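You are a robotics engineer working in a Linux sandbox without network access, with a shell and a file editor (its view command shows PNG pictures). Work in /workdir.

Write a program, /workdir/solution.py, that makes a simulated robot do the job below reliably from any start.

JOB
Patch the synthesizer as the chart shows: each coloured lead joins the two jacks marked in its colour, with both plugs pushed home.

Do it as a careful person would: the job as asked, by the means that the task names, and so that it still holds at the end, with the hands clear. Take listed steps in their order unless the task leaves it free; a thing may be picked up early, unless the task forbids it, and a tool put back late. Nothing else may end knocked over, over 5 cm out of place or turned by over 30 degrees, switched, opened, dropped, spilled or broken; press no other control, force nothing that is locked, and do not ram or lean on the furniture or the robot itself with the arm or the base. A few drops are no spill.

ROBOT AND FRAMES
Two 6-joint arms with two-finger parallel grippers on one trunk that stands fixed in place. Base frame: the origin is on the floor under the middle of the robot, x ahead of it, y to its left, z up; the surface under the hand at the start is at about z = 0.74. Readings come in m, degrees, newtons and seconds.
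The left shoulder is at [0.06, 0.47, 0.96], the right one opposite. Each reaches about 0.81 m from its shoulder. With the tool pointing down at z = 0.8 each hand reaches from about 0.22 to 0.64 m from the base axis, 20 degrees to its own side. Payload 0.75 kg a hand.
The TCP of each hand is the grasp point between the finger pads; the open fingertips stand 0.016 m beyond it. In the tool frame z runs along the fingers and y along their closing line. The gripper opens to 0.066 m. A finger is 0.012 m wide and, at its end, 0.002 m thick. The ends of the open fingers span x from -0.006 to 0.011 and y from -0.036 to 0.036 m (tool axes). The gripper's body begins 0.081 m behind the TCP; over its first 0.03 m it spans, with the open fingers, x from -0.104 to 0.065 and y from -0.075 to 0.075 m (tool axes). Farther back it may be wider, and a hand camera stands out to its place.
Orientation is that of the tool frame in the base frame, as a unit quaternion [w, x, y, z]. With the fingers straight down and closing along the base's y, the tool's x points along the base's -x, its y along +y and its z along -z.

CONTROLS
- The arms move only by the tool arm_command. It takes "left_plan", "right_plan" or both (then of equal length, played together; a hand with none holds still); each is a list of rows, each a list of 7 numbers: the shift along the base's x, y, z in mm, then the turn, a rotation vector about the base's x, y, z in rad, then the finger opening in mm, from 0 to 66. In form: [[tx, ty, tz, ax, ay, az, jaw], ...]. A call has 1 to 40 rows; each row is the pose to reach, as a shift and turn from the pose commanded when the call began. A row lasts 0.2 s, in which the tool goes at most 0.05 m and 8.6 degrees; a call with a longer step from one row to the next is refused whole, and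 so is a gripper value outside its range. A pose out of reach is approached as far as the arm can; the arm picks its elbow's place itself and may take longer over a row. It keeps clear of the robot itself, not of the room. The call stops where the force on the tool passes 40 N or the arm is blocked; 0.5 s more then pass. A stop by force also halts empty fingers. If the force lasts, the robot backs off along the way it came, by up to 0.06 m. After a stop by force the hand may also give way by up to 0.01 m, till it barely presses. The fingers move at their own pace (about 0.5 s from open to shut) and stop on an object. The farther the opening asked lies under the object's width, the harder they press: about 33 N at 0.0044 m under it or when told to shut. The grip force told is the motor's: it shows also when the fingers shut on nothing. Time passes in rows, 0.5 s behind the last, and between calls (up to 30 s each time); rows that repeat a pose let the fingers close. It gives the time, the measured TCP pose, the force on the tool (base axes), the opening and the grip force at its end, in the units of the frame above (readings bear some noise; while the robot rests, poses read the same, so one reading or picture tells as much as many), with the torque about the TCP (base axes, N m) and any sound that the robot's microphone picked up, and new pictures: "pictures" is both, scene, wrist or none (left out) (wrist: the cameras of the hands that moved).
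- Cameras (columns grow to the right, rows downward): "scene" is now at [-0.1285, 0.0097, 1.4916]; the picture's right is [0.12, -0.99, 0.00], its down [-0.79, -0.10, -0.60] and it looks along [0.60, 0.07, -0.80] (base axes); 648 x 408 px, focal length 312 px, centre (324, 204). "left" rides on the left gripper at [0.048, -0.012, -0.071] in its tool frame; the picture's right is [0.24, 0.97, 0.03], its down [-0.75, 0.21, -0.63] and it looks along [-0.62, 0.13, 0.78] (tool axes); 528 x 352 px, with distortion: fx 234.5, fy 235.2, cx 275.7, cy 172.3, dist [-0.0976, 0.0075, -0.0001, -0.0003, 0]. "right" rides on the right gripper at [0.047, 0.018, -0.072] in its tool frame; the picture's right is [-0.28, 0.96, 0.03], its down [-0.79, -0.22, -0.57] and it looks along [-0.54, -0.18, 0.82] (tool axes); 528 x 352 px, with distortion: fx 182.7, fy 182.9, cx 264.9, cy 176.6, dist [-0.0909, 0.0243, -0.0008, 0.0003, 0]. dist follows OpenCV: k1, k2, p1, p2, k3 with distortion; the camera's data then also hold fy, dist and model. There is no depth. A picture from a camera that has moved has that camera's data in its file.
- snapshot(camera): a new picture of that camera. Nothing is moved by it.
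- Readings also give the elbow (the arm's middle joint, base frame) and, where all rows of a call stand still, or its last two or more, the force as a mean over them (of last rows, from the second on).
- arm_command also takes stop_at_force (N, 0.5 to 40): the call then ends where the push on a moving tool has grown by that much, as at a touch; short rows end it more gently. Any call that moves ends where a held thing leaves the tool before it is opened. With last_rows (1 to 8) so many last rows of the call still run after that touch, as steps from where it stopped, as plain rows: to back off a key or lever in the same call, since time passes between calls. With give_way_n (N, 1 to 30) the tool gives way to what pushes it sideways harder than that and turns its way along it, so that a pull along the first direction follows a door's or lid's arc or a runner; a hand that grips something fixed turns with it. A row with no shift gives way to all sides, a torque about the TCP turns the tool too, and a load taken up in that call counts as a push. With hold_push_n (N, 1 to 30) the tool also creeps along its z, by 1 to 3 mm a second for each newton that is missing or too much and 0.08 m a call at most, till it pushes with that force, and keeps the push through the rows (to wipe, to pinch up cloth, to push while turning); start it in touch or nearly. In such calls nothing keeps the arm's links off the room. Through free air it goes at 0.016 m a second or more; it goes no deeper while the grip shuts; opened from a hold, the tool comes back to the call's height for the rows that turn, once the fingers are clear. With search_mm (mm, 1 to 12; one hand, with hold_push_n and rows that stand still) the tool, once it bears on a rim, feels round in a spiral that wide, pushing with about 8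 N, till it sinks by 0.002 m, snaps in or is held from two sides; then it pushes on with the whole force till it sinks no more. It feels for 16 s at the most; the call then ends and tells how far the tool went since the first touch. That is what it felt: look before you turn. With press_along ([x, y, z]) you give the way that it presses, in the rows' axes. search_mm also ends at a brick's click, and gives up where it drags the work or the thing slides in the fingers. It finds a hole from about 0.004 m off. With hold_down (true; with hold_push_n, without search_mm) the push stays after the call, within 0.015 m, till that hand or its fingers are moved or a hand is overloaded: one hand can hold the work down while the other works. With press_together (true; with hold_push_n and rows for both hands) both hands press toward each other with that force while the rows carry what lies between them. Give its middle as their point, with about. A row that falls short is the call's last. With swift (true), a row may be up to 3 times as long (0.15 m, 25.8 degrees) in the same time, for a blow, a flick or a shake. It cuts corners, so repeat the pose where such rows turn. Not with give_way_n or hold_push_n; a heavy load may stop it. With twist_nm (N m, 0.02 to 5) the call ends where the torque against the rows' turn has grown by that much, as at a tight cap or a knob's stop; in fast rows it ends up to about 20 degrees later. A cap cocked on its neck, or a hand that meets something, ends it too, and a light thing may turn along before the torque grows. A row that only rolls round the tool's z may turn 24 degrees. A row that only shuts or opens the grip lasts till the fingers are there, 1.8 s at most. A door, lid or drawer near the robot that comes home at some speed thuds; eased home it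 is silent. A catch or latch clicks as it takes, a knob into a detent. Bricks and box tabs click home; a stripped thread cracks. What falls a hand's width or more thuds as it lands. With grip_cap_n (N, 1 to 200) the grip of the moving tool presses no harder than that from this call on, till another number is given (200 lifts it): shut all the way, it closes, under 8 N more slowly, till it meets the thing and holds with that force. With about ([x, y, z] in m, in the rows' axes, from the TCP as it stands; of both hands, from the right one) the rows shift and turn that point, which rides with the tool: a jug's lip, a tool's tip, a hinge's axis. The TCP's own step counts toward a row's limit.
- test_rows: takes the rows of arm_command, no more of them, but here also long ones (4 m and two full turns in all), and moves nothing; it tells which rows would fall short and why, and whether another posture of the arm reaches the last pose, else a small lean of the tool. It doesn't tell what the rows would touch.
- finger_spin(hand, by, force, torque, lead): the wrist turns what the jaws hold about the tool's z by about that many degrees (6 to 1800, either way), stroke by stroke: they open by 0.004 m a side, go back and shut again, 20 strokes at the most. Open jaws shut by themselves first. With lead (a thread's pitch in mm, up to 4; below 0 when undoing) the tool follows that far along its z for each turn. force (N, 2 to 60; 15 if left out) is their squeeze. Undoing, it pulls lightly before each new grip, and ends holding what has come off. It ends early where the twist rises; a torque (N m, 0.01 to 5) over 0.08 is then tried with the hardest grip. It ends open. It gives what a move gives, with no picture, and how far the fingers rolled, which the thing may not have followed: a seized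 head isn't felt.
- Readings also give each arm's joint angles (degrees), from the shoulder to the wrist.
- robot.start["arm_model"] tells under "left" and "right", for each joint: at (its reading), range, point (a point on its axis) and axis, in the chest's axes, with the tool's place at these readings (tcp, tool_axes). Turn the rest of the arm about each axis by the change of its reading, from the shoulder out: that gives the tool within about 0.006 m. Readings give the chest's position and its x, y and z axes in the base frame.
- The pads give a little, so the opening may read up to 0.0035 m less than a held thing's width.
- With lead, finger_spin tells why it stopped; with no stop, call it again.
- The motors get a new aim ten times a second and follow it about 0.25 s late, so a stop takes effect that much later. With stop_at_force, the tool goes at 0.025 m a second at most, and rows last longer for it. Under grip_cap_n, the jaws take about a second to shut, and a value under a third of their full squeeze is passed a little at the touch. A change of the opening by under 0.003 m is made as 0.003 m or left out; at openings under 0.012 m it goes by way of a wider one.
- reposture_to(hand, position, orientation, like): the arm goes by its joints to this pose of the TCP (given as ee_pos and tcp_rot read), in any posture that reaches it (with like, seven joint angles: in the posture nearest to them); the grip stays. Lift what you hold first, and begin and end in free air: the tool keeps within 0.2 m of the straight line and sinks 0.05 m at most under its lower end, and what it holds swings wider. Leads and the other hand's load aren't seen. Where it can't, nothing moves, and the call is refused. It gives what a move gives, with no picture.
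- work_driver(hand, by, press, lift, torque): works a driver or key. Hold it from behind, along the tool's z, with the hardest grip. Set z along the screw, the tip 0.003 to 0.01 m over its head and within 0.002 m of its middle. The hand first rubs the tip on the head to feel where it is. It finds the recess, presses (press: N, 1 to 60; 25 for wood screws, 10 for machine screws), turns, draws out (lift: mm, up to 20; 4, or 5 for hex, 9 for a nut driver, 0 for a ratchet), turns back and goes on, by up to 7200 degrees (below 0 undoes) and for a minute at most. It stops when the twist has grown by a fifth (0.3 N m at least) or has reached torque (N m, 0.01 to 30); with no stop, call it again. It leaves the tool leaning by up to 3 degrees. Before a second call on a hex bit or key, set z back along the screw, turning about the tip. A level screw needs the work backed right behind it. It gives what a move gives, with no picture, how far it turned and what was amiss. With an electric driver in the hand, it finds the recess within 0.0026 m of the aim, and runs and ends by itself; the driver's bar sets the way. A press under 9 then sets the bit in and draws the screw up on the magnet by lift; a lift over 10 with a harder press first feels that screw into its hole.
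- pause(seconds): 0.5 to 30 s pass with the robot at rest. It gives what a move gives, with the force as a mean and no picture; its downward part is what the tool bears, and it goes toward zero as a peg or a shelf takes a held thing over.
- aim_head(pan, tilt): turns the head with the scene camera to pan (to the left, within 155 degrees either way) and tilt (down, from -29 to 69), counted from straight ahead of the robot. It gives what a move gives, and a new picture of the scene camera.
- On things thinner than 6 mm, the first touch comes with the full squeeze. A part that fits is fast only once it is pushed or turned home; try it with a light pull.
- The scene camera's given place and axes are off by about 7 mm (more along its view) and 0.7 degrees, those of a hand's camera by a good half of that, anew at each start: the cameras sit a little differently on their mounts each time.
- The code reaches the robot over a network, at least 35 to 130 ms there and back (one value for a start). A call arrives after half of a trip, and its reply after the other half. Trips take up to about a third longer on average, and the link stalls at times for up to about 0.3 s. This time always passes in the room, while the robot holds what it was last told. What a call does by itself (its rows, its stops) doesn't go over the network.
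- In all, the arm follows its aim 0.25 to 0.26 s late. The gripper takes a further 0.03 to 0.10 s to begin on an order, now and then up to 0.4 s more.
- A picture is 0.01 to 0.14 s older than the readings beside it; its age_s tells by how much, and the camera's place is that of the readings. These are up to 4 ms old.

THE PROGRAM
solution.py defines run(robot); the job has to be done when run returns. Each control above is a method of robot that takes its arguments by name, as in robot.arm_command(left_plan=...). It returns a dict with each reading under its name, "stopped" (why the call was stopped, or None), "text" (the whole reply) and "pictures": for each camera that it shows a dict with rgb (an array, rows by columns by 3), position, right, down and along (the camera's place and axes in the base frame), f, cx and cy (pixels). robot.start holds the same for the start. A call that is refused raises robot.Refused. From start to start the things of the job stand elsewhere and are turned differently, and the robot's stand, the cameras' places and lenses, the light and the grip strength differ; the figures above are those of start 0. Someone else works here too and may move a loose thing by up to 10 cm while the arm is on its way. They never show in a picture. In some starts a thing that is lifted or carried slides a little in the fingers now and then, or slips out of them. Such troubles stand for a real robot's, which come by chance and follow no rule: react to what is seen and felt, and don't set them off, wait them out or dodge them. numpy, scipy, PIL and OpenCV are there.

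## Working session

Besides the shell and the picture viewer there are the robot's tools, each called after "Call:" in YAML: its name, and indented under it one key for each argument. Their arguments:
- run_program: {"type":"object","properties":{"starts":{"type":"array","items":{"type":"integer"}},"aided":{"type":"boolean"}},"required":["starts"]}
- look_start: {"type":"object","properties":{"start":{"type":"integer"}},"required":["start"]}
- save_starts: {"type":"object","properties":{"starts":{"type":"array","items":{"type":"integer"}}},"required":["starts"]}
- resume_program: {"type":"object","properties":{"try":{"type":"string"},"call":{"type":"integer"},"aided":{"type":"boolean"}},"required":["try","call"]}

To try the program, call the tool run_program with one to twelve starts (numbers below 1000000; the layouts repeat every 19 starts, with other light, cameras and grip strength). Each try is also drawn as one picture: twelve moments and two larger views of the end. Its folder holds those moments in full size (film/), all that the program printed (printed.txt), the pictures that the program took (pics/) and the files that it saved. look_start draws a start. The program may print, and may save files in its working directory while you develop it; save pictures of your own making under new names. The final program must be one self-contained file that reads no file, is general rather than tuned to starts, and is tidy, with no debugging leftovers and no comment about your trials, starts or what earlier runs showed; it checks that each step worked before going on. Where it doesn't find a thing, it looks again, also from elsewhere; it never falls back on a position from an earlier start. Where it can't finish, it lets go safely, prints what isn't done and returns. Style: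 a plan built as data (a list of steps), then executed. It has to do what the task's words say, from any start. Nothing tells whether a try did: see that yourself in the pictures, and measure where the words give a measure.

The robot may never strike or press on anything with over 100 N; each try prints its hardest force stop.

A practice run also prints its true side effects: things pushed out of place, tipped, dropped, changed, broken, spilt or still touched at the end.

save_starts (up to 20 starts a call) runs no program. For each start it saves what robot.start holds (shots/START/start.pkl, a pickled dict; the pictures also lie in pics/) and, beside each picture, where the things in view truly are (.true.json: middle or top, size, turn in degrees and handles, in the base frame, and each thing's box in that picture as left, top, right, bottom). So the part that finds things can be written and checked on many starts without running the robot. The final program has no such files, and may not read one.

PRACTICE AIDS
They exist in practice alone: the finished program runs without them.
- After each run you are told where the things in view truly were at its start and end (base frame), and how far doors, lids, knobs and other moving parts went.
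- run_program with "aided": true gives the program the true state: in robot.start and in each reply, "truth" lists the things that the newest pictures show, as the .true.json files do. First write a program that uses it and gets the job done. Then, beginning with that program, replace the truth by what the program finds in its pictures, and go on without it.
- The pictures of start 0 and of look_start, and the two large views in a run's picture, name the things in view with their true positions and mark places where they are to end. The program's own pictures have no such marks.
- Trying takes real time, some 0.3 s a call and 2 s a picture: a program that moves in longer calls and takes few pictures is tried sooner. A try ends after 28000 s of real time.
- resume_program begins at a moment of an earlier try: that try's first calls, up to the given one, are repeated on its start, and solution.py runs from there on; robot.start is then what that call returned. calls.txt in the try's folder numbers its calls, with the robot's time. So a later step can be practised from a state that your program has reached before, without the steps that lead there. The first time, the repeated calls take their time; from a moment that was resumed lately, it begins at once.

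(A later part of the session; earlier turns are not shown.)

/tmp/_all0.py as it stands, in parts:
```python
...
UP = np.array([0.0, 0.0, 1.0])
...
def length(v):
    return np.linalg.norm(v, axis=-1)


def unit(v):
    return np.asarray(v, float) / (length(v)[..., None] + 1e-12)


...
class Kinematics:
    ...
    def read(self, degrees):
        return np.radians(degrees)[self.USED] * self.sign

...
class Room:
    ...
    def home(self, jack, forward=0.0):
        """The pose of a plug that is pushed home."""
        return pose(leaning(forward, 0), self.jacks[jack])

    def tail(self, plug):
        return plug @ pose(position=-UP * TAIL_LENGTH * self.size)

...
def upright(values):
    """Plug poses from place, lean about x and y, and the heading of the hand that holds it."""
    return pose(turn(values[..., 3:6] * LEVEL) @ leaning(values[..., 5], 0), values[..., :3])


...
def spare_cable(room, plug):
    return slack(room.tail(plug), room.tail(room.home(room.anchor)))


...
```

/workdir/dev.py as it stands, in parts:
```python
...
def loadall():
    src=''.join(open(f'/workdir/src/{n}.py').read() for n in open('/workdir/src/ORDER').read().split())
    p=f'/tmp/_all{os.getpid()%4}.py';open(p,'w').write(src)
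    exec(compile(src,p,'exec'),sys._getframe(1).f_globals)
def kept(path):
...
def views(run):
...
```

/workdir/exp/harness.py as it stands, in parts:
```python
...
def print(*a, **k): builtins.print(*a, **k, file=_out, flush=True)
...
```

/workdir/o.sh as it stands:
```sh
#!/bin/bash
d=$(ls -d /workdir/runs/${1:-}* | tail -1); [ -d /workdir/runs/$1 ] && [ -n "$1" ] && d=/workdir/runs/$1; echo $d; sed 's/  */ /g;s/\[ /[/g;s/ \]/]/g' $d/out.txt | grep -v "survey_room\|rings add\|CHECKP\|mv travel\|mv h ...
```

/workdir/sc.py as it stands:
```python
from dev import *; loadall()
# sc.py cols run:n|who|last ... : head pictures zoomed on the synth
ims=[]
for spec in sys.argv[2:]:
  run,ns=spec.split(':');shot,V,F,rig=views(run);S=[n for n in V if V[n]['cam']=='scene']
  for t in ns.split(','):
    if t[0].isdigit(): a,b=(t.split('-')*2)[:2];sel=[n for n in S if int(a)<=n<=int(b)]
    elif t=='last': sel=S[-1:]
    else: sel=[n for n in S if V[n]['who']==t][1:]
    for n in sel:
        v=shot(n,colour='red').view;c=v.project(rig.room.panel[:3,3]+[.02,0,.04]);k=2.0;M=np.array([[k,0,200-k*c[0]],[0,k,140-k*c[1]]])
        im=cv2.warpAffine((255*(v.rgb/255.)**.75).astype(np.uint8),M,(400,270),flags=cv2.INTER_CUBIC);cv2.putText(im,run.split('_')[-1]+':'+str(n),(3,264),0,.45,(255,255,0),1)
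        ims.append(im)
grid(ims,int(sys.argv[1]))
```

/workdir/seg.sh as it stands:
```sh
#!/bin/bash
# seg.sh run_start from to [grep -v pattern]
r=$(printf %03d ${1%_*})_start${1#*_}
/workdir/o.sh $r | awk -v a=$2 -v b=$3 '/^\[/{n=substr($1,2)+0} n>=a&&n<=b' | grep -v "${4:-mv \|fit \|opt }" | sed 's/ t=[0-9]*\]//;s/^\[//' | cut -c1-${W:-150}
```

Call:
run_program:
  starts: [20,32,56,33,26,28]

```text
start 20: the program ran to its end; ended at 492 s after 303 calls; force stops 0; side effects: patch pink b is still touched; picture: runs/037_start20/film.png
truly, at the start (base frame, m): red patch lead middle [0.263, -0.35, 0.745]; red plug middle [0.302, -0.251, 0.749], turned -33.0 degrees; red plug middle [0.328, -0.253, 0.749], turned 129.0 degrees; orange patch lead middle [0.38, 0.383, 0.747]; orange plug middle [0.333, 0.262, 0.749], turned -165.0 degrees; orange plug middle [0.358, 0.314, 0.749], turned 122.0 degrees; yellow patch lead middle [0.297, 0.457, 0.745]; yellow plug middle [0.292, 0.339, 0.749], turned 11.0 degrees; yellow plug middle [0.317, 0.353, 0.749], turned -2.0 degrees; green patch lead middle [0.519, 0.397, 0.745]; green plug middle [0.502, 0.27, 0.749], turned -19.0 degrees; green plug middle [0.499, 0.326, 0.749], turned 149.0 degrees; teal patch lead middle [0.592, 0.413, 0.745]; teal plug middle [0.603, 0.291, 0.749], turned -179.0 degrees; teal plug middle [0.681, 0.341, 0.749], turned 56.0 degrees; blue patch lead middle [0.43, -0.323, 0.745]
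truly, at the end (base frame, m): red patch lead middle [0.263, -0.35, 0.745]; red plug middle [0.302, -0.251, 0.749], turned -33.0 degrees; red plug middle [0.328, -0.253, 0.749], turned 129.0 degrees; orange patch lead middle [0.382, 0.385, 0.747]; orange plug middle [0.335, 0.265, 0.749], turned -158.0 degrees; orange plug middle [0.358, 0.313, 0.749], turned 122.0 degrees; yellow patch lead middle [0.297, 0.457, 0.745]; yellow plug middle [0.292, 0.339, 0.749], turned 11.0 degrees; yellow plug middle [0.317, 0.353, 0.749], turned -2.0 degrees; green patch lead middle [0.523, 0.393, 0.745]; green plug middle [0.502, 0.27, 0.749], turned -13.0 degrees; green plug middle [0.496, 0.316, 0.749], turned 145.0 degrees; teal patch lead middle [0.592, 0.413, 0.745]; teal plug middle [0.603, 0.291, 0.749], turned -178.0 degrees; teal plug middle [0.681, 0.341, 0.749], turned 55.0 degrees; blue patch lead middle [0.43, -0.323, 0.745]
EXC

start 32: the program ran to its end; ended at 476 s after 310 calls; force stops 0; side effects: patch white is still touched; picture: runs/037_start32/film.png
truly, at the start (base frame, m): red patch lead middle [0.419, -0.272, 0.748]; red plug middle [0.388, -0.173, 0.752], turned 125.0 degrees; red plug middle [0.428, -0.155, 0.752], turned 168.0 degrees; orange patch lead middle [0.321, 0.441, 0.748]; orange plug middle [0.348, 0.338, 0.752], turned 7.0 degrees; orange plug middle [0.366, 0.343, 0.752], turned -171.0 degrees; yellow patch lead middle [0.248, 0.314, 0.751]; yellow plug middle [0.268, 0.192, 0.753], turned -161.0 degrees; yellow plug middle [0.274, 0.248, 0.752], turned 153.0 degrees; green patch lead middle [0.438, 0.471, 0.75]; green plug middle [0.46, 0.355, 0.752], turned 11.0 degrees; green plug middle [0.49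, 0.385, 0.752], turned 10.0 degrees; teal patch lead middle [0.549, 0.494, 0.748]; teal plug middle [0.529, 0.391, 0.752], turned -176.0 degrees; teal plug middle [0.58, 0.379, 0.752], turned 162.0 degrees; blue patch lead middle [0.518, -0.284, 0.748]
truly, at the end (base frame, m): red patch lead middle [0.419, -0.272, 0.748]; red plug middle [0.388, -0.173, 0.752], turned 125.0 degrees; red plug middle [0.428, -0.155, 0.752], turned 168.0 degrees; orange patch lead middle [0.321, 0.441, 0.748]; orange plug middle [0.348, 0.338, 0.752], turned 7.0 degrees; orange plug middle [0.366, 0.343, 0.752], turned -172.0 degrees; yellow patch lead middle [0.248, 0.314, 0.751]; yellow plug middle [0.268, 0.192, 0.753], turned -161.0 degrees; yellow plug middle [0.274, 0.248, 0.752], turned 153.0 degrees; green patch lead middle [0.44, 0.475, 0.748]; green plug middle [0.461, 0.364, 0.752], turned -173.0 degrees; green plug middle [0.495, 0.382, 0.752], turned 179.0 degrees; teal patch lead middle [0.549, 0.494, 0.748]; teal plug middle [0.529, 0.391, 0.752], turned -176.0 degrees; teal plug middle [0.58, 0.379, 0.752], turned 162.0 degrees; blue patch lead middle [0.518, -0.284, 0.748]
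EXC

start 56: the program ran to its end; ended at 482 s after 319 calls; force stops 0; side effects: none; picture: runs/037_start56/film.png
truly, at the start (base frame, m): red patch lead middle [0.425, -0.17, 0.751]; red plug middle [0.469, -0.064, 0.755], turned 142.0 degrees; red plug middle [0.503, -0.092, 0.755], turned 141.0 degrees; orange patch lead middle [0.305, 0.499, 0.751]; orange plug middle [0.301, 0.386, 0.755], turned 17.0 degrees; orange plug middle [0.326, 0.392, 0.755], turned -180.0 degrees; yellow patch lead middle [0.246, 0.456, 0.751]; yellow plug middle [0.209, 0.353, 0.755], turned 0.0 degrees; yellow plug middle [0.269, 0.34, 0.755], turned 26.0 degrees; green patch lead middle [0.453, 0.548, 0.751]; green plug middle [0.437, 0.443, 0.755], turned 4.0 degrees; green plug middle [0.464, 0.433, 0.755], turned 173.0 degrees; teal patch lead middle [0.581, 0.506, 0.751]; teal plug middle [0.566, 0.398, 0.755], turned 17.0 degrees; teal plug middle [0.657, 0.407, 0.755], turned -159.0 degrees; blue patch lead middle [0.513, -0.211, 0.751]
truly, at the end (base frame, m): red patch lead middle [0.425, -0.17, 0.751]; red plug middle [0.469, -0.064, 0.755], turned 142.0 degrees; red plug middle [0.503, -0.092, 0.755], turned 141.0 degrees; orange patch lead middle [0.305, 0.499, 0.751]; orange plug middle [0.301, 0.386, 0.755], turned 17.0 degrees; orange plug middle [0.326, 0.392, 0.755], turned 180.0 degrees; yellow patch lead middle [0.246, 0.456, 0.751]; yellow plug middle [0.209, 0.353, 0.755], turned 0.0 degrees; yellow plug middle [0.269, 0.34, 0.755], turned 26.0 degrees; green patch lead middle [0.453, 0.548, 0.751]; green plug middle [0.437, 0.443, 0.755], turned 4.0 degrees; green plug middle [0.464, 0.433, 0.755], turned 173.0 degrees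; teal patch lead middle [0.581, 0.506, 0.751]; teal plug middle [0.566, 0.398, 0.755], turned 17.0 degrees; teal plug middle [0.657, 0.407, 0.755], turned -159.0 degrees; blue patch lead middle [0.513, -0.211, 0.751]
EXC

start 33: the program ran to its end; ended at 411 s after 244 calls; force stops 0; side effects: patch white b is still touched; picture: runs/037_start33/film.png
truly, at the start (base frame, m): red patch lead middle [0.358, -0.356, 0.751]; red plug middle [0.343, -0.242, 0.754], turned 2.0 degrees; red plug middle [0.374, -0.251, 0.754], turned 0.0 degrees; orange patch lead middle [0.479, 0.408, 0.752]; orange plug middle [0.359, 0.432, 0.754], turned 102.0 degrees; orange plug middle [0.42, 0.287, 0.754], turned 162.0 degrees; yellow patch lead middle [0.325, 0.335, 0.75]; yellow plug middle [0.345, 0.209, 0.754], turned -167.0 degrees; yellow plug middle [0.394, 0.263, 0.754], turned -161.0 degrees; green patch lead middle [0.598, 0.403, 0.75]; green plug middle [0.564, 0.296, 0.754], turned -8.0 degrees; green plug middle [0.598, 0.291, 0.754], turned 165.0 degrees; teal patch lead middle [0.673, 0.378, 0.75]; teal plug middle [0.669, 0.266, 0.754], turned 168.0 degrees; teal plug middle [0.738, 0.28, 0.754], turned 72.0 degrees; blue patch lead middle [0.408, -0.36, 0.752]
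truly, at the end (base frame, m): red patch lead middle [0.358, -0.356, 0.751]; red plug middle [0.343, -0.242, 0.754], turned 2.0 degrees; red plug middle [0.374, -0.251, 0.754], turned 0.0 degrees; orange patch lead middle [0.471, 0.412, 0.76]; orange plug middle [0.36, 0.445, 0.756], turned 78.0 degrees; orange plug middle [0.416, 0.306, 0.754], turned 151.0 degrees; yellow patch lead middle [0.323, 0.336, 0.75]; yellow plug middle [0.346, 0.213, 0.754], turned -163.0 degrees; yellow plug middle [0.395, 0.263, 0.754], turned -163.0 degrees; green plug middle [0.575, 0.295, 0.754], turned 4.0 degrees; green plug middle [0.597, 0.291, 0.754], turned 162.0 degrees; teal patch lead middle [0.673, 0.378, 0.75]; teal plug middle [0.669, 0.266, 0.754], turned 168.0 degrees; teal plug middle [0.738, 0.28, 0.754], turned 72.0 degrees; blue patch lead middle [0.408, -0.36, 0.752]; blue plug middle [0.43, -0.254, 0.754], turned 161.0 degrees
EXC

start 26: the program ran to its end; ended at 483 s after 312 calls; force stops 0; side effects: none; picture: runs/037_start26/film.png
truly, at the start (base frame, m): red patch lead middle [0.375, -0.244, 0.736]; red plug middle [0.328, -0.148, 0.74], turned 14.0 degrees; red plug middle [0.365, -0.126, 0.74], turned 21.0 degrees; orange patch lead middle [0.399, 0.492, 0.736]; orange plug middle [0.365, 0.392, 0.74], turned 174.0 degrees; orange plug middle [0.405, 0.37, 0.74], turned 142.0 degrees; yellow patch lead middle [0.317, 0.464, 0.736]; yellow plug middle [0.276, 0.357, 0.74], turned 2.0 degrees; yellow plug middle [0.348, 0.348, 0.74], turned 14.0 degrees; green patch lead middle [0.543, 0.489, 0.736]; green plug middle [0.507, 0.389, 0.74], turned 172.0 degrees; green plug middle [0.531, 0.372, 0.74], turned 159.0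 degrees; teal patch lead middle [0.689, 0.413, 0.736]; teal plug middle [0.578, 0.386, 0.74], turned -27.0 degrees; teal plug middle [0.614, 0.319, 0.74], turned 128.0 degrees; blue patch lead middle [0.44, -0.265, 0.736]
truly, at the end (base frame, m): red patch lead middle [0.375, -0.244, 0.736]; red plug middle [0.328, -0.148, 0.74], turned 14.0 degrees; red plug middle [0.365, -0.126, 0.74], turned 21.0 degrees; orange patch lead middle [0.399, 0.492, 0.736]; orange plug middle [0.365, 0.392, 0.74], turned 174.0 degrees; orange plug middle [0.405, 0.37, 0.74], turned 142.0 degrees; yellow patch lead middle [0.317, 0.464, 0.736]; yellow plug middle [0.276, 0.357, 0.74], turned 2.0 degrees; yellow plug middle [0.348, 0.348, 0.74], turned 14.0 degrees; green patch lead middle [0.543, 0.489, 0.736]; green plug middle [0.507, 0.389, 0.74], turned 172.0 degrees; green plug middle [0.531, 0.372, 0.74], turned 159.0 degrees; teal patch lead middle [0.689, 0.413, 0.736]; teal plug middle [0.578, 0.386, 0.74], turned -27.0 degrees; teal plug middle [0.614, 0.319, 0.74], turned 128.0 degrees; blue patch lead middle [0.44, -0.265, 0.736]
EXC

start 28: the program ran to its end; ended at 519 s after 319 calls; force stops 0; side effects: none; picture: runs/037_start28/film.png
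truly, at the start (base frame, m): red patch lead middle [0.405, -0.299, 0.738]; red plug middle [0.411, -0.187, 0.742], turned 164.0 degrees; red plug middle [0.446, -0.195, 0.742], turned 149.0 degrees; orange patch lead middle [0.437, 0.441, 0.741]; orange plug middle [0.398, 0.382, 0.742], turned -3.0 degrees; orange plug middle [0.39, 0.319, 0.742], turned -50.0 degrees; yellow patch lead middle [0.323, 0.455, 0.738]; yellow plug middle [0.312, 0.344, 0.742], turned 171.0 degrees; yellow plug middle [0.374, 0.349, 0.741], turned -170.0 degrees; green patch lead middle [0.591, 0.482, 0.738]; green plug middle [0.556, 0.376, 0.742], turned 16.0 degrees; green plug middle [0.591, 0.37, 0.742], turned 163.0 degrees; teal patch lead middle [0.669, 0.46, 0.738]; teal plug middle [0.618, 0.347, 0.742], turned -10.0 degrees; teal plug middle [0.728, 0.358, 0.742], turned 61.0 degrees; blue patch lead middle [0.509, -0.266, 0.738]
truly, at the end (base frame, m): red patch lead middle [0.405, -0.299, 0.738]; red plug middle [0.411, -0.187, 0.742], turned 17.0 degrees; red plug middle [0.446, -0.195, 0.742], turned 149.0 degrees; orange patch lead middle [0.431, 0.45, 0.74]; orange plug middle [0.398, 0.382, 0.741], turned 9.0 degrees; orange plug middle [0.389, 0.329, 0.742], turned -53.0 degrees; yellow patch lead middle [0.323, 0.455, 0.738]; yellow plug middle [0.312, 0.344, 0.742], turned 171.0 degrees; yellow plug middle [0.374, 0.349, 0.741], turned -169.0 degrees; green patch lead middle [0.591, 0.482, 0.738]; green plug middle [0.556, 0.376, 0.742], turned 16.0 degrees; green plug middle [0.591, 0.37, 0.742], turned 163.0 degrees; teal patch lead middle [0.669, 0.46, 0.738]; teal plug middle [0.618, 0.347, 0.742], turned -10.0 degrees; teal plug middle [0.728, 0.358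, 0.742], turned 61.0 degrees; blue patch lead middle [0.509, -0.266, 0.738]
EXC
```

```bash
cd /workdir; python sm.py 37; for s in 20 26 28 32 33 56; do echo $s; grep -A14 TAKE_CABLE runs/037_start$s/out.txt | grep "trace\|grip . 0 " | sed 's/ t=[0-9]*\]//' | tr -s ' ' | tr '\n' ';'; echo; done
```

```text
start20 
  white: P74 H94 C106 Ir122.. H145 T157 Ir166.. L188 
  pink: P192 H208 C220 Il236.. H261 T273 <right hand got no good hold> T282 <right arm cannot go straight there> T286 <right hand got no good hold> T295 <right hand got no good hold> Exception: too many troubles
start26 
  white: P74 H94 <right hand does not see white plug> H97 <right hand does not see white plug> H102 C114 Ir130.. H154 T166 Ir173.. L197 
  pink: P201 H217 C229 Il245.. H265 T277 Il285.. L308 IndexError: invalid index to scalar variable.
start28 
  white: P74 H102 C114 Ir130.. H152 T164 <left arm cannot go straight there> T169 Ir177.. L198 
  pink: P202 H218 C230 Il246.. H270 T282 Il291.. L315 IndexError: invalid index to scalar variable.
start32 
  white: P74 H94 C106 Ir122.. H146 T158 Ir165.. L192 
  pink: P196 H212 C224 Il240.. H262 T274 Il281.. L306 IndexError: invalid index to scalar variable.
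start33 
  white: P74 <something lies in way of white plug> P101 <something lies in way of white plug> P128 H156 C168 Ir184.. H209 T221 Ir229 S238 <white plug does not find its jack> H241 <white plug has turned in right hand> Exception: too many troubles
start56 
  white: P74 H94 H104 C118 Il134.. H159 T171 Il180.. L202 
  pink: P206 H222 C234 Il250.. H273 T285 Il292.. L315 IndexError: invalid index to scalar variable.
20
[160 opt trace_cable -0.5 -0.05 0.01 -0.00 cpu 0.0;[160 trace 0.47 41.4 4.3 27.7;[163 opt trace_cable -0.6 -0.01 -0.00 0.00 cpu 0.0;[163 trace 0.59 -1.4 5.5 -1.9;[165 grip l 0 1.8 F -3 6 2;[275 opt trace_cable -0.7 0.03 -0.00 -0.00 cpu 0.0;[275 trace 0.70 17.3 -20.9 15.3;[278 opt trace_cable -0.9 0.04 -0.00 -0.00 cpu 0.1;[278 trace 0.89 20.5 21.3 24.4;[280 grip r 0 0.0 F -3 -4 3;[284 opt trace_cable -0.9 0.06 -0.00 -0.00 cpu 0.0;[284 trace 0.89 43.9 8.4 35.4;[286 opt trace_cable -1.0 -0.00 -0.00 -0.00 cpu 0.1;[286 trace 0.96 -0.0 -0.8 -0.2;[289 opt trace_cable -0.9 0.03 -0.00 -0.00 cpu 0.0;[289 trace 0.90 14.8 20.8 5.4;[291 opt trace_cable -0.8 -0.05 0.00 0.00 cpu 0.0;[291 trace 0.84 26.5 -33.3 24.6;[293 grip r 0 0.0 F -6 -6 -1;[297 opt trace_cable -0.9 0.04 -0.00 -0.00 cpu 0.0;[297 trace 0.86 38.1 11.0 16.2;[299 opt trace_cable -0.9 -0.03 -0.00 -0.00 cpu 0.0;[299 trace 0.88 -4.2 -24.3 10.3;[301 grip r 0 0.0 F -4 -6 1;
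26
[168 opt trace_cable -0.8 -0.05 0.00 0.00 cpu 0.0;[168 trace 0.84 33.3 24.6 28.5;[170 opt trace_cable -0.9 -0.00 0.00 0.00 cpu 0.0;[170 trace 0.88 -3.3 3.3 -1.4;[172 grip l 0 2.0 F -2 8 3;[280 opt trace_cable -0.9 0.04 0.00 0.00 cpu 0.0;[280 trace 0.92 30.6 0.1 29.0;[282 opt trace_cable -0.9 -0.02 -0.00 0.00 cpu 0.0;[282 trace 0.92 -0.3 -20.6 -7.5;[284 grip r 0 1.4 F -4 -5 3;
28
[166 opt trace_cable -0.7 -0.05 0.00 0.00 cpu 0.0;[166 trace 0.67 36.7 -21.4 32.6;[169 opt trace_cable -0.5 -0.03 0.01 0.00 cpu 0.0;[169 trace 0.54 5.8 26.0 -2.2;[172 opt trace_cable -0.6 -0.04 -0.00 -0.00 cpu 0.0;[172 trace 0.62 7.9 27.3 22.0;[174 opt trace_cable -0.7 0.02 -0.00 0.00 cpu 0.0;[174 trace 0.67 18.5 -6.2 8.0;[176 grip l 0 2.2 F -3 7 2;[285 opt trace_cable -0.8 0.04 0.00 -0.00 cpu 0.0;[285 trace 0.79 16.4 -31.7 14.5;[288 opt trace_cable -0.9 0.02 -0.00 0.00 cpu 0.1;[288 trace 0.88 9.0 6.0 12.8;[290 grip r 0 2.0 F -5 -5 2;
32
[160 opt trace_cable -0.6 -0.04 -0.00 -0.00 cpu 0.0;[160 trace 0.64 24.5 16.4 22.2;[162 opt trace_cable -0.7 -0.01 -0.00 0.00 cpu 0.0;[162 trace 0.67 -3.9 5.1 -1.9;[164 grip l 0 1.7 F -3 7 2;[276 opt trace_cable -0.8 0.05 -0.00 -0.00 cpu 0.0;[276 trace 0.81 46.3 -4.4 28.1;[278 opt trace_cable -0.8 -0.02 -0.00 0.00 cpu 0.0;[278 trace 0.85 -10.4 -21.5 -0.7;[280 grip r 0 1.7 F -3 -6 0;
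33
[223 opt trace_cable -0.7 -0.05 0.00 0.00 cpu 0.0;[223 trace 0.74 32.7 -17.0 33.3;[226 opt trace_cable -0.5 -0.02 -0.00 0.00 cpu 0.0;[226 trace 0.49 3.8 16.8 -2.7;[228 grip l 0 1.8 F -2 4 2;
56
[174 opt trace_cable -0.6 0.06 -0.01 -0.00 cpu 0.0;[174 trace 0.62 41.9 -16.6 33.9;[177 opt trace_cable -0.7 -0.01 0.00 0.00 cpu 0.0;[177 trace 0.70 -7.0 -11.9 -4.7;[179 grip r 0 1.3 F -5 -8 3;[287 opt trace_cable -0.5 0.07 -0.01 -0.00 cpu 0.0;[287 trace 0.55 60.2 -10.2 30.8;[289 opt trace_cable -0.8 -0.03 0.01 -0.00 cpu 0.0;[289 trace 0.77 -15.0 -26.3 -4.7;[291 grip r 0 1.5 F -6 -8 1;
```

```bash
cd /workdir && python vw.py 4 0.7 37_20:275-279,284-291,297-299 37_26:280-290
```

```text
(no output)
```

View /workdir/v/a.png

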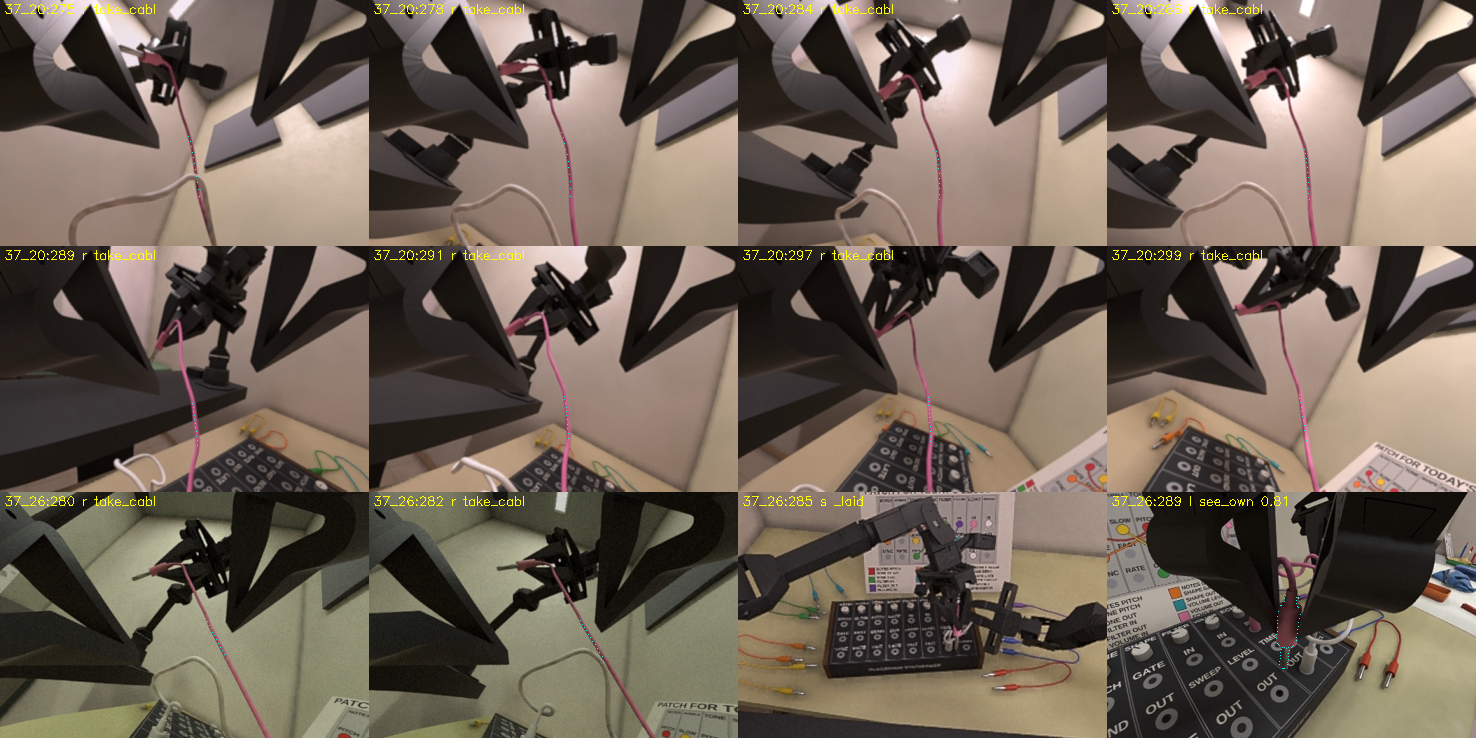

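```bash
cd /workdir && cat > t.py <<'E'
from dev import *; loadall(); import re
for d in sorted(glob.glob('runs/036_*')):
    L=open(d+'/out.txt').read();z=[float(m[1]) for m in re.finditer(r'CATCH_OTHER_END[^\n]*\n(?:[^\n]*\n){1,6}?[^\n]*fit see_plug 0\.[89]\d d \S+ \S+ (\S+)',L)]
    rig=kept(d[5:]+'/state_74.bin')[0];print(d[-7:],round(rig.room.size,3),np.round(z))
for s in (20,26,28,32,56):
    d='037_start%d'%s;L=open('runs/'+d+'/out.txt').read()
    print(s,re.findall(r'grip (\w) 0 ([\d.]+)',L))
    shot,V,F,_=views('37_%d'%s)
    for m in re.finditer(r'\[(\d+) t=\d+\] TAKE_CABLE (\w+)[^\n]*\n[^\n]*opt take_cable \S+ (.*) cpu',L):
        rig=kept(d+'/state_%s.bin'%m[1])[0];v=np.array(m[3].split(),float);n=[k for k in V if k>int(m[1]) and 'trace' in V[k]][1]
        a,b=rig.room.tail(rig.room.home(rig.room.anchor))[:3,3],rig.room.tail(upright(v))[:3,3];p=V[n]['trace'][5];u=unit(b-a);h=unit(np.cross(u,UP))
        print('  ',m[1],'chord %.0f slack %.0f'%(length(b-a)*1e3,spare_cable(rig.room,upright(v))*1e3),'elev %.0f'%np.degrees(np.arcsin(u[2])),'along,up,side',(np.array([u,np.cross(h,u),h])@(p-a)*1e3).round())
E
python t.py; python sc.py 4 37_26:160-320 37_28:170-320
```

```text
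start20 1.063 [ 2.  9.  9. -1.  3.]
start25 1.093 [ 0.  8.  9.  0.  0. 12. -1.  8.]
start26 1.072 [ 2.  4.  4. -0. -4.  9.  3.]
start28 1.026 [-1.  3.  5. -3.  5. -3. -2.]
start29 1.094 [ 1. 10.  9.  2. 10.  7.]
start30 1.105 [-1.  9.  7. 12.]
start32 0.993 [ 3. -6.  5.]
start33 1.023 [-0. -4.  0.  2. -4. -3. -1. -8.  4.  4.]
start34 0.977 [-12.  -1.  -3.  -5.  -9.]
start35 1.055 [ -1.   3. -16.   1.  -7.  -2.   0.  -2.   6.]
start36 1.039 [-7. 11.  9. -9. -1.  3. -1.  2.]
start56 1.014 [-9.  4.  1. -3.  4. -6. -1.]
20 [('l', '4.9'), ('r', '12.7'), ('l', '4.9'), ('r', '12.7'), ('l', '1.8'), ('r', '4.9'), ('l', '12.7'), ('r', '4.9'), ('l', '12.7'), ('r', '0.0'), ('r', '0.0'), ('r', '0.0')]
   157 chord 259 slack 19 elev 57 along,up,side [118.  24.   4.]
   273 chord 267 slack 18 elev 50 along,up,side [128.  28.   2.]
   282 chord 258 slack 20 elev 51 along,up,side [118.  33.   4.]
   286 chord 264 slack 22 elev 50 along,up,side [118.  28.   2.]
   295 chord 259 slack 26 elev 48 along,up,side [120.  14.  16.]
26 [('l', '4.9'), ('r', '13.0'), ('l', '4.9'), ('r', '12.8'), ('l', '2.0'), ('r', '4.9'), ('l', '12.8'), ('r', '4.9'), ('l', '12.8'), ('r', '1.4')]
   166 chord 252 slack 25 elev 55 along,up,side [116.  27.   3.]
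   277 chord 272 slack 19 elev 46 along,up,side [121.   7. -25.]
28 [('l', '4.7'), ('r', '12.2'), ('l', '4.7'), ('r', '12.2'), ('l', '2.2'), ('r', '4.7'), ('l', '12.2'), ('r', '2.9'), ('l', '12.2'), ('r', '2.0')]
   164 chord 255 slack 27 elev 49 along,up,side [116.  25.   5.]
   169 chord 247 slack 27 elev 52 along,up,side [122.  17. -15.]
   282 chord 265 slack 20 elev 50 along,up,side [125.   8. -26.]
32 [('l', '4.6'), ('r', '11.9'), ('l', '4.6'), ('r', '11.9'), ('l', '1.7'), ('r', '4.6'), ('l', '11.9'), ('r', '4.6'), ('l', '11.9'), ('r', '1.7')]
   158 chord 259 slack 22 elev 53 along,up,side [118.  11.   7.]
   274 chord 259 slack 23 elev 53 along,up,side [116.  31.   2.]
56 [('l', '12.0'), ('r', '4.6'), ('l', '12.2'), ('r', '4.6'), ('l', '12.0'), ('r', '1.3'), ('r', '4.6'), ('l', '12.2'), ('r', '4.6'), ('l', '12.2'), ('r', '1.5')]
   171 chord 256 slack 26 elev 53 along,up,side [116.  29. -13.]
   285 chord 257 slack 17 elev 61 along,up,side [111.  43.  -3.]
```

View /workdir/v/a.png

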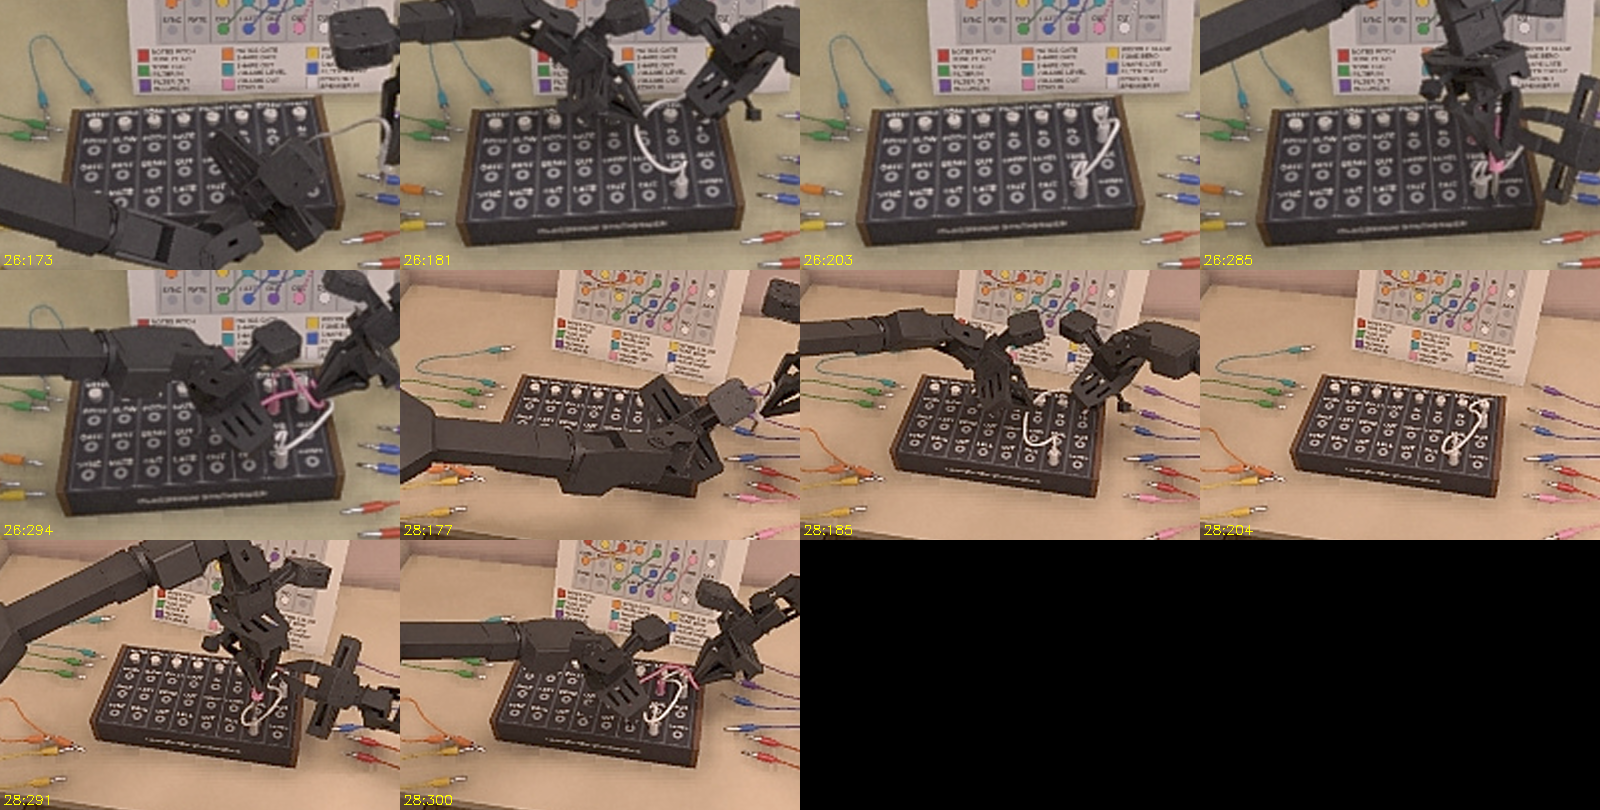

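```bash
cd /workdir && W=130 ./seg.sh 37_26 94 108 "mv \|opt " ; W=130 ./seg.sh 37_33 219 244 "opt trace"; python vw.py 6 z 37_26:94-108 37_33:219-244
```

```text
94 HAND_OVER left white
97 fit see_plug 0.32 d 20.3 11.8 3.1 tilt 10.2 2.5
97 fit see_plug 0.31 d -17.6 -2.8 5.9 tilt -9.7 -1.3
97 fit see_plug 0.25 d 6.1 -1.3 0.2 tilt 12.8 -0.9
97 fit see_plug 0.26 d -8.4 -1.9 13.6 tilt -8.0 -2.8
97 fit see_plug 0.21 d 2.2 8.2 12.0 tilt 10.9 1.6
97 fit see_plug 0.30 d -0.0 -6.7 10.9 tilt -10.4 -1.4
97 fit see_plug 0.08 d -6.2 2.0 12.1 tilt 4.7 -0.6
97 fit see_plug 0.25 d 2.7 -2.7 16.4 tilt 20.2 5.5
97 fit see_plug 0.15 d 15.3 -9.3 25.5 tilt -13.1 -0.7
Trouble: the right hand does not see the white plug
97 RECOVER
97 HAND_OVER left white
100 fit see_plug 0.72 d -3.8 -3.8 1.5 tilt 2.3 0.1
100 fit see_plug 0.76 d 3.5 -4.2 0.6 tilt -17.7 2.4
102 fit see_plug 0.31 0.49 d -2.8 2.4 2.7 tilt 5.1 -3.1
Trouble: the right hand does not see the white plug
102 RECOVER
102 HAND_OVER left white
105 fit see_plug 0.98 d -3.0 -5.5 -1.2 tilt 1.5 -0.1
107 fit see_plug 0.90 0.80 d -2.2 2.3 0.9 tilt 0.8 -0.2
220 fit see_slant 0.82 d -0.5 -0.9 2.6 tilt -0.1 -0.0
221 fit see_own 0.61 d -2.0 -0.5 0.9 tilt -0.0 -0.3
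221 held see_slant 5.5 -0.4 24.4 lat -0.3 slid 0.6 0.61
221 slant held 5.5 -0.4 24.4 phi 22.6 0.82
221 TAKE_CABLE right white
221 opt take_cable 0.8 0.23 -0.06 1.00 -0.13 0.49 0.80 -1.38 1.34 cpu 0.1
223 trace 0.74 32.7 -17.0 33.3
226 trace 0.49 3.8 16.8 -2.7
226 opt plan_take 0.9 0.04 1.28 cpu 0.0
227 mv take_cable l 362 -59 946 e -0.3 0.7 -0.5 F -4 7 4 o 35.6
228 grip l 0 1.8 F -2 4 2
228 closed held 1.4 0.0 5.5 phi 73.1
229 PLUG_IN right white 7
229 opt plan_waiting 0.6 0.46 -0.03 0.91 0.59 0.24 -1.34 cpu 0.1
232 mv take_aim r 493 -99 904 e -23.5 29.8 3.1 F -5 6 5 o 12.2
233 fit see_own 0.54 d -1.2 -0.7 -2.0 tilt -0.0 0.3
233 held firm 3.6 -0.7 23.1 lat 0.3 slid 2.2 0.54
233 aim held 5.5 -0.4 24.4 phi 22.6 fix 0.0 0.0 0.0 tip 8.8 37.9 43.1
235 mv plug_in r 493 -100 917 e -23.3 28.4 -3.6 F -5 5 -4 o 12.5
236 grip l 36.0 14.4 F 1 -1 -0
236 opt nearby 0.0 0.00 0.00 0.00 0.00 0.00 0.00 cpu 0.0
237 mv withdraw l 479 -17 940 e 6.9 -0.1 -3.8 F 17 -19 -6 o 14.6
237 opt nearby 0.0 0.00 0.00 0.00 0.00 0.00 0.00 cpu 0.0
238 mv withdraw l 477 -8 958 e 0.8 -2.3 -7.2 F 10 -10 -3 o 30.8
238 SHOW_PLUG right white
238 opt show_plug 0.0 0.32 -0.03 0.92 -0.00 0.00 1.42 -0.46 1.25 cpu 0.1
240 fit see_slant 0.27 d -2.4 -1.2 6.5 tilt -2.8 0.0
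241 fit see_own 0.55 d 2.6 0.1 11.3 tilt -0.0 -0.0
241 held see_slant 12.1 0.0 34.3 lat -0.0 slid 9.5 0.55
241 slant held 12.1 0.0 34.3 phi 22.6 0.27
Trouble: the white plug does not find its jack
241 RECOVER
241 HAND_OVER right white
241 opt plan_meeting 0.0 0.27 -0.08 0.96 0.17 0.02 0.29 -2.08 1.25 cpu 0.2
244 fit see_plug 0.22 d 16.2 11.4 0.8 tilt -7.5 0.6
244 fit see_plug 0.69 d 8.1 -2.5 -10.5 tilt 38.7 1.5
244 fit see_plug 0.23 d 20.4 11.5 -6.7 tilt 15.4 1.0
244 fit see_plug 0.72 d 6.4 -2.4 -7.5 tilt 19.1 1.1
244 fit see_plug 0.21 d 14.3 -0.1 -16.0 tilt 24.4 6.7
244 fit see_plug 0.65 d 3.8 -2.1 -5.4 tilt -2.9 1.0
244 fit see_plug 0.18 d -17.7 -6.2 -2.5 tilt -31.5 3.2
244 fit see_plug 0.62 d 0.6 -2.1 -4.5 tilt -24.9 0.6
244 fit see_plug 0.01 d -9.7 1.1 3.0 tilt -22.6 -1.8
Trouble: the white plug has turned in the right hand
244 RECOVER
 File "solution.py", line 2311, in main
 carry_out(rig, step)
 File "solution.py", line 2146, in carry_out
 action, *arguments = advance(rig, step, worker, jacks, failures)
 File "solution.py", line 2297, in advance
 if TROUBLES[0] >= LIMIT: raise Exception("too many troubles")
Exception: too many troubles
```

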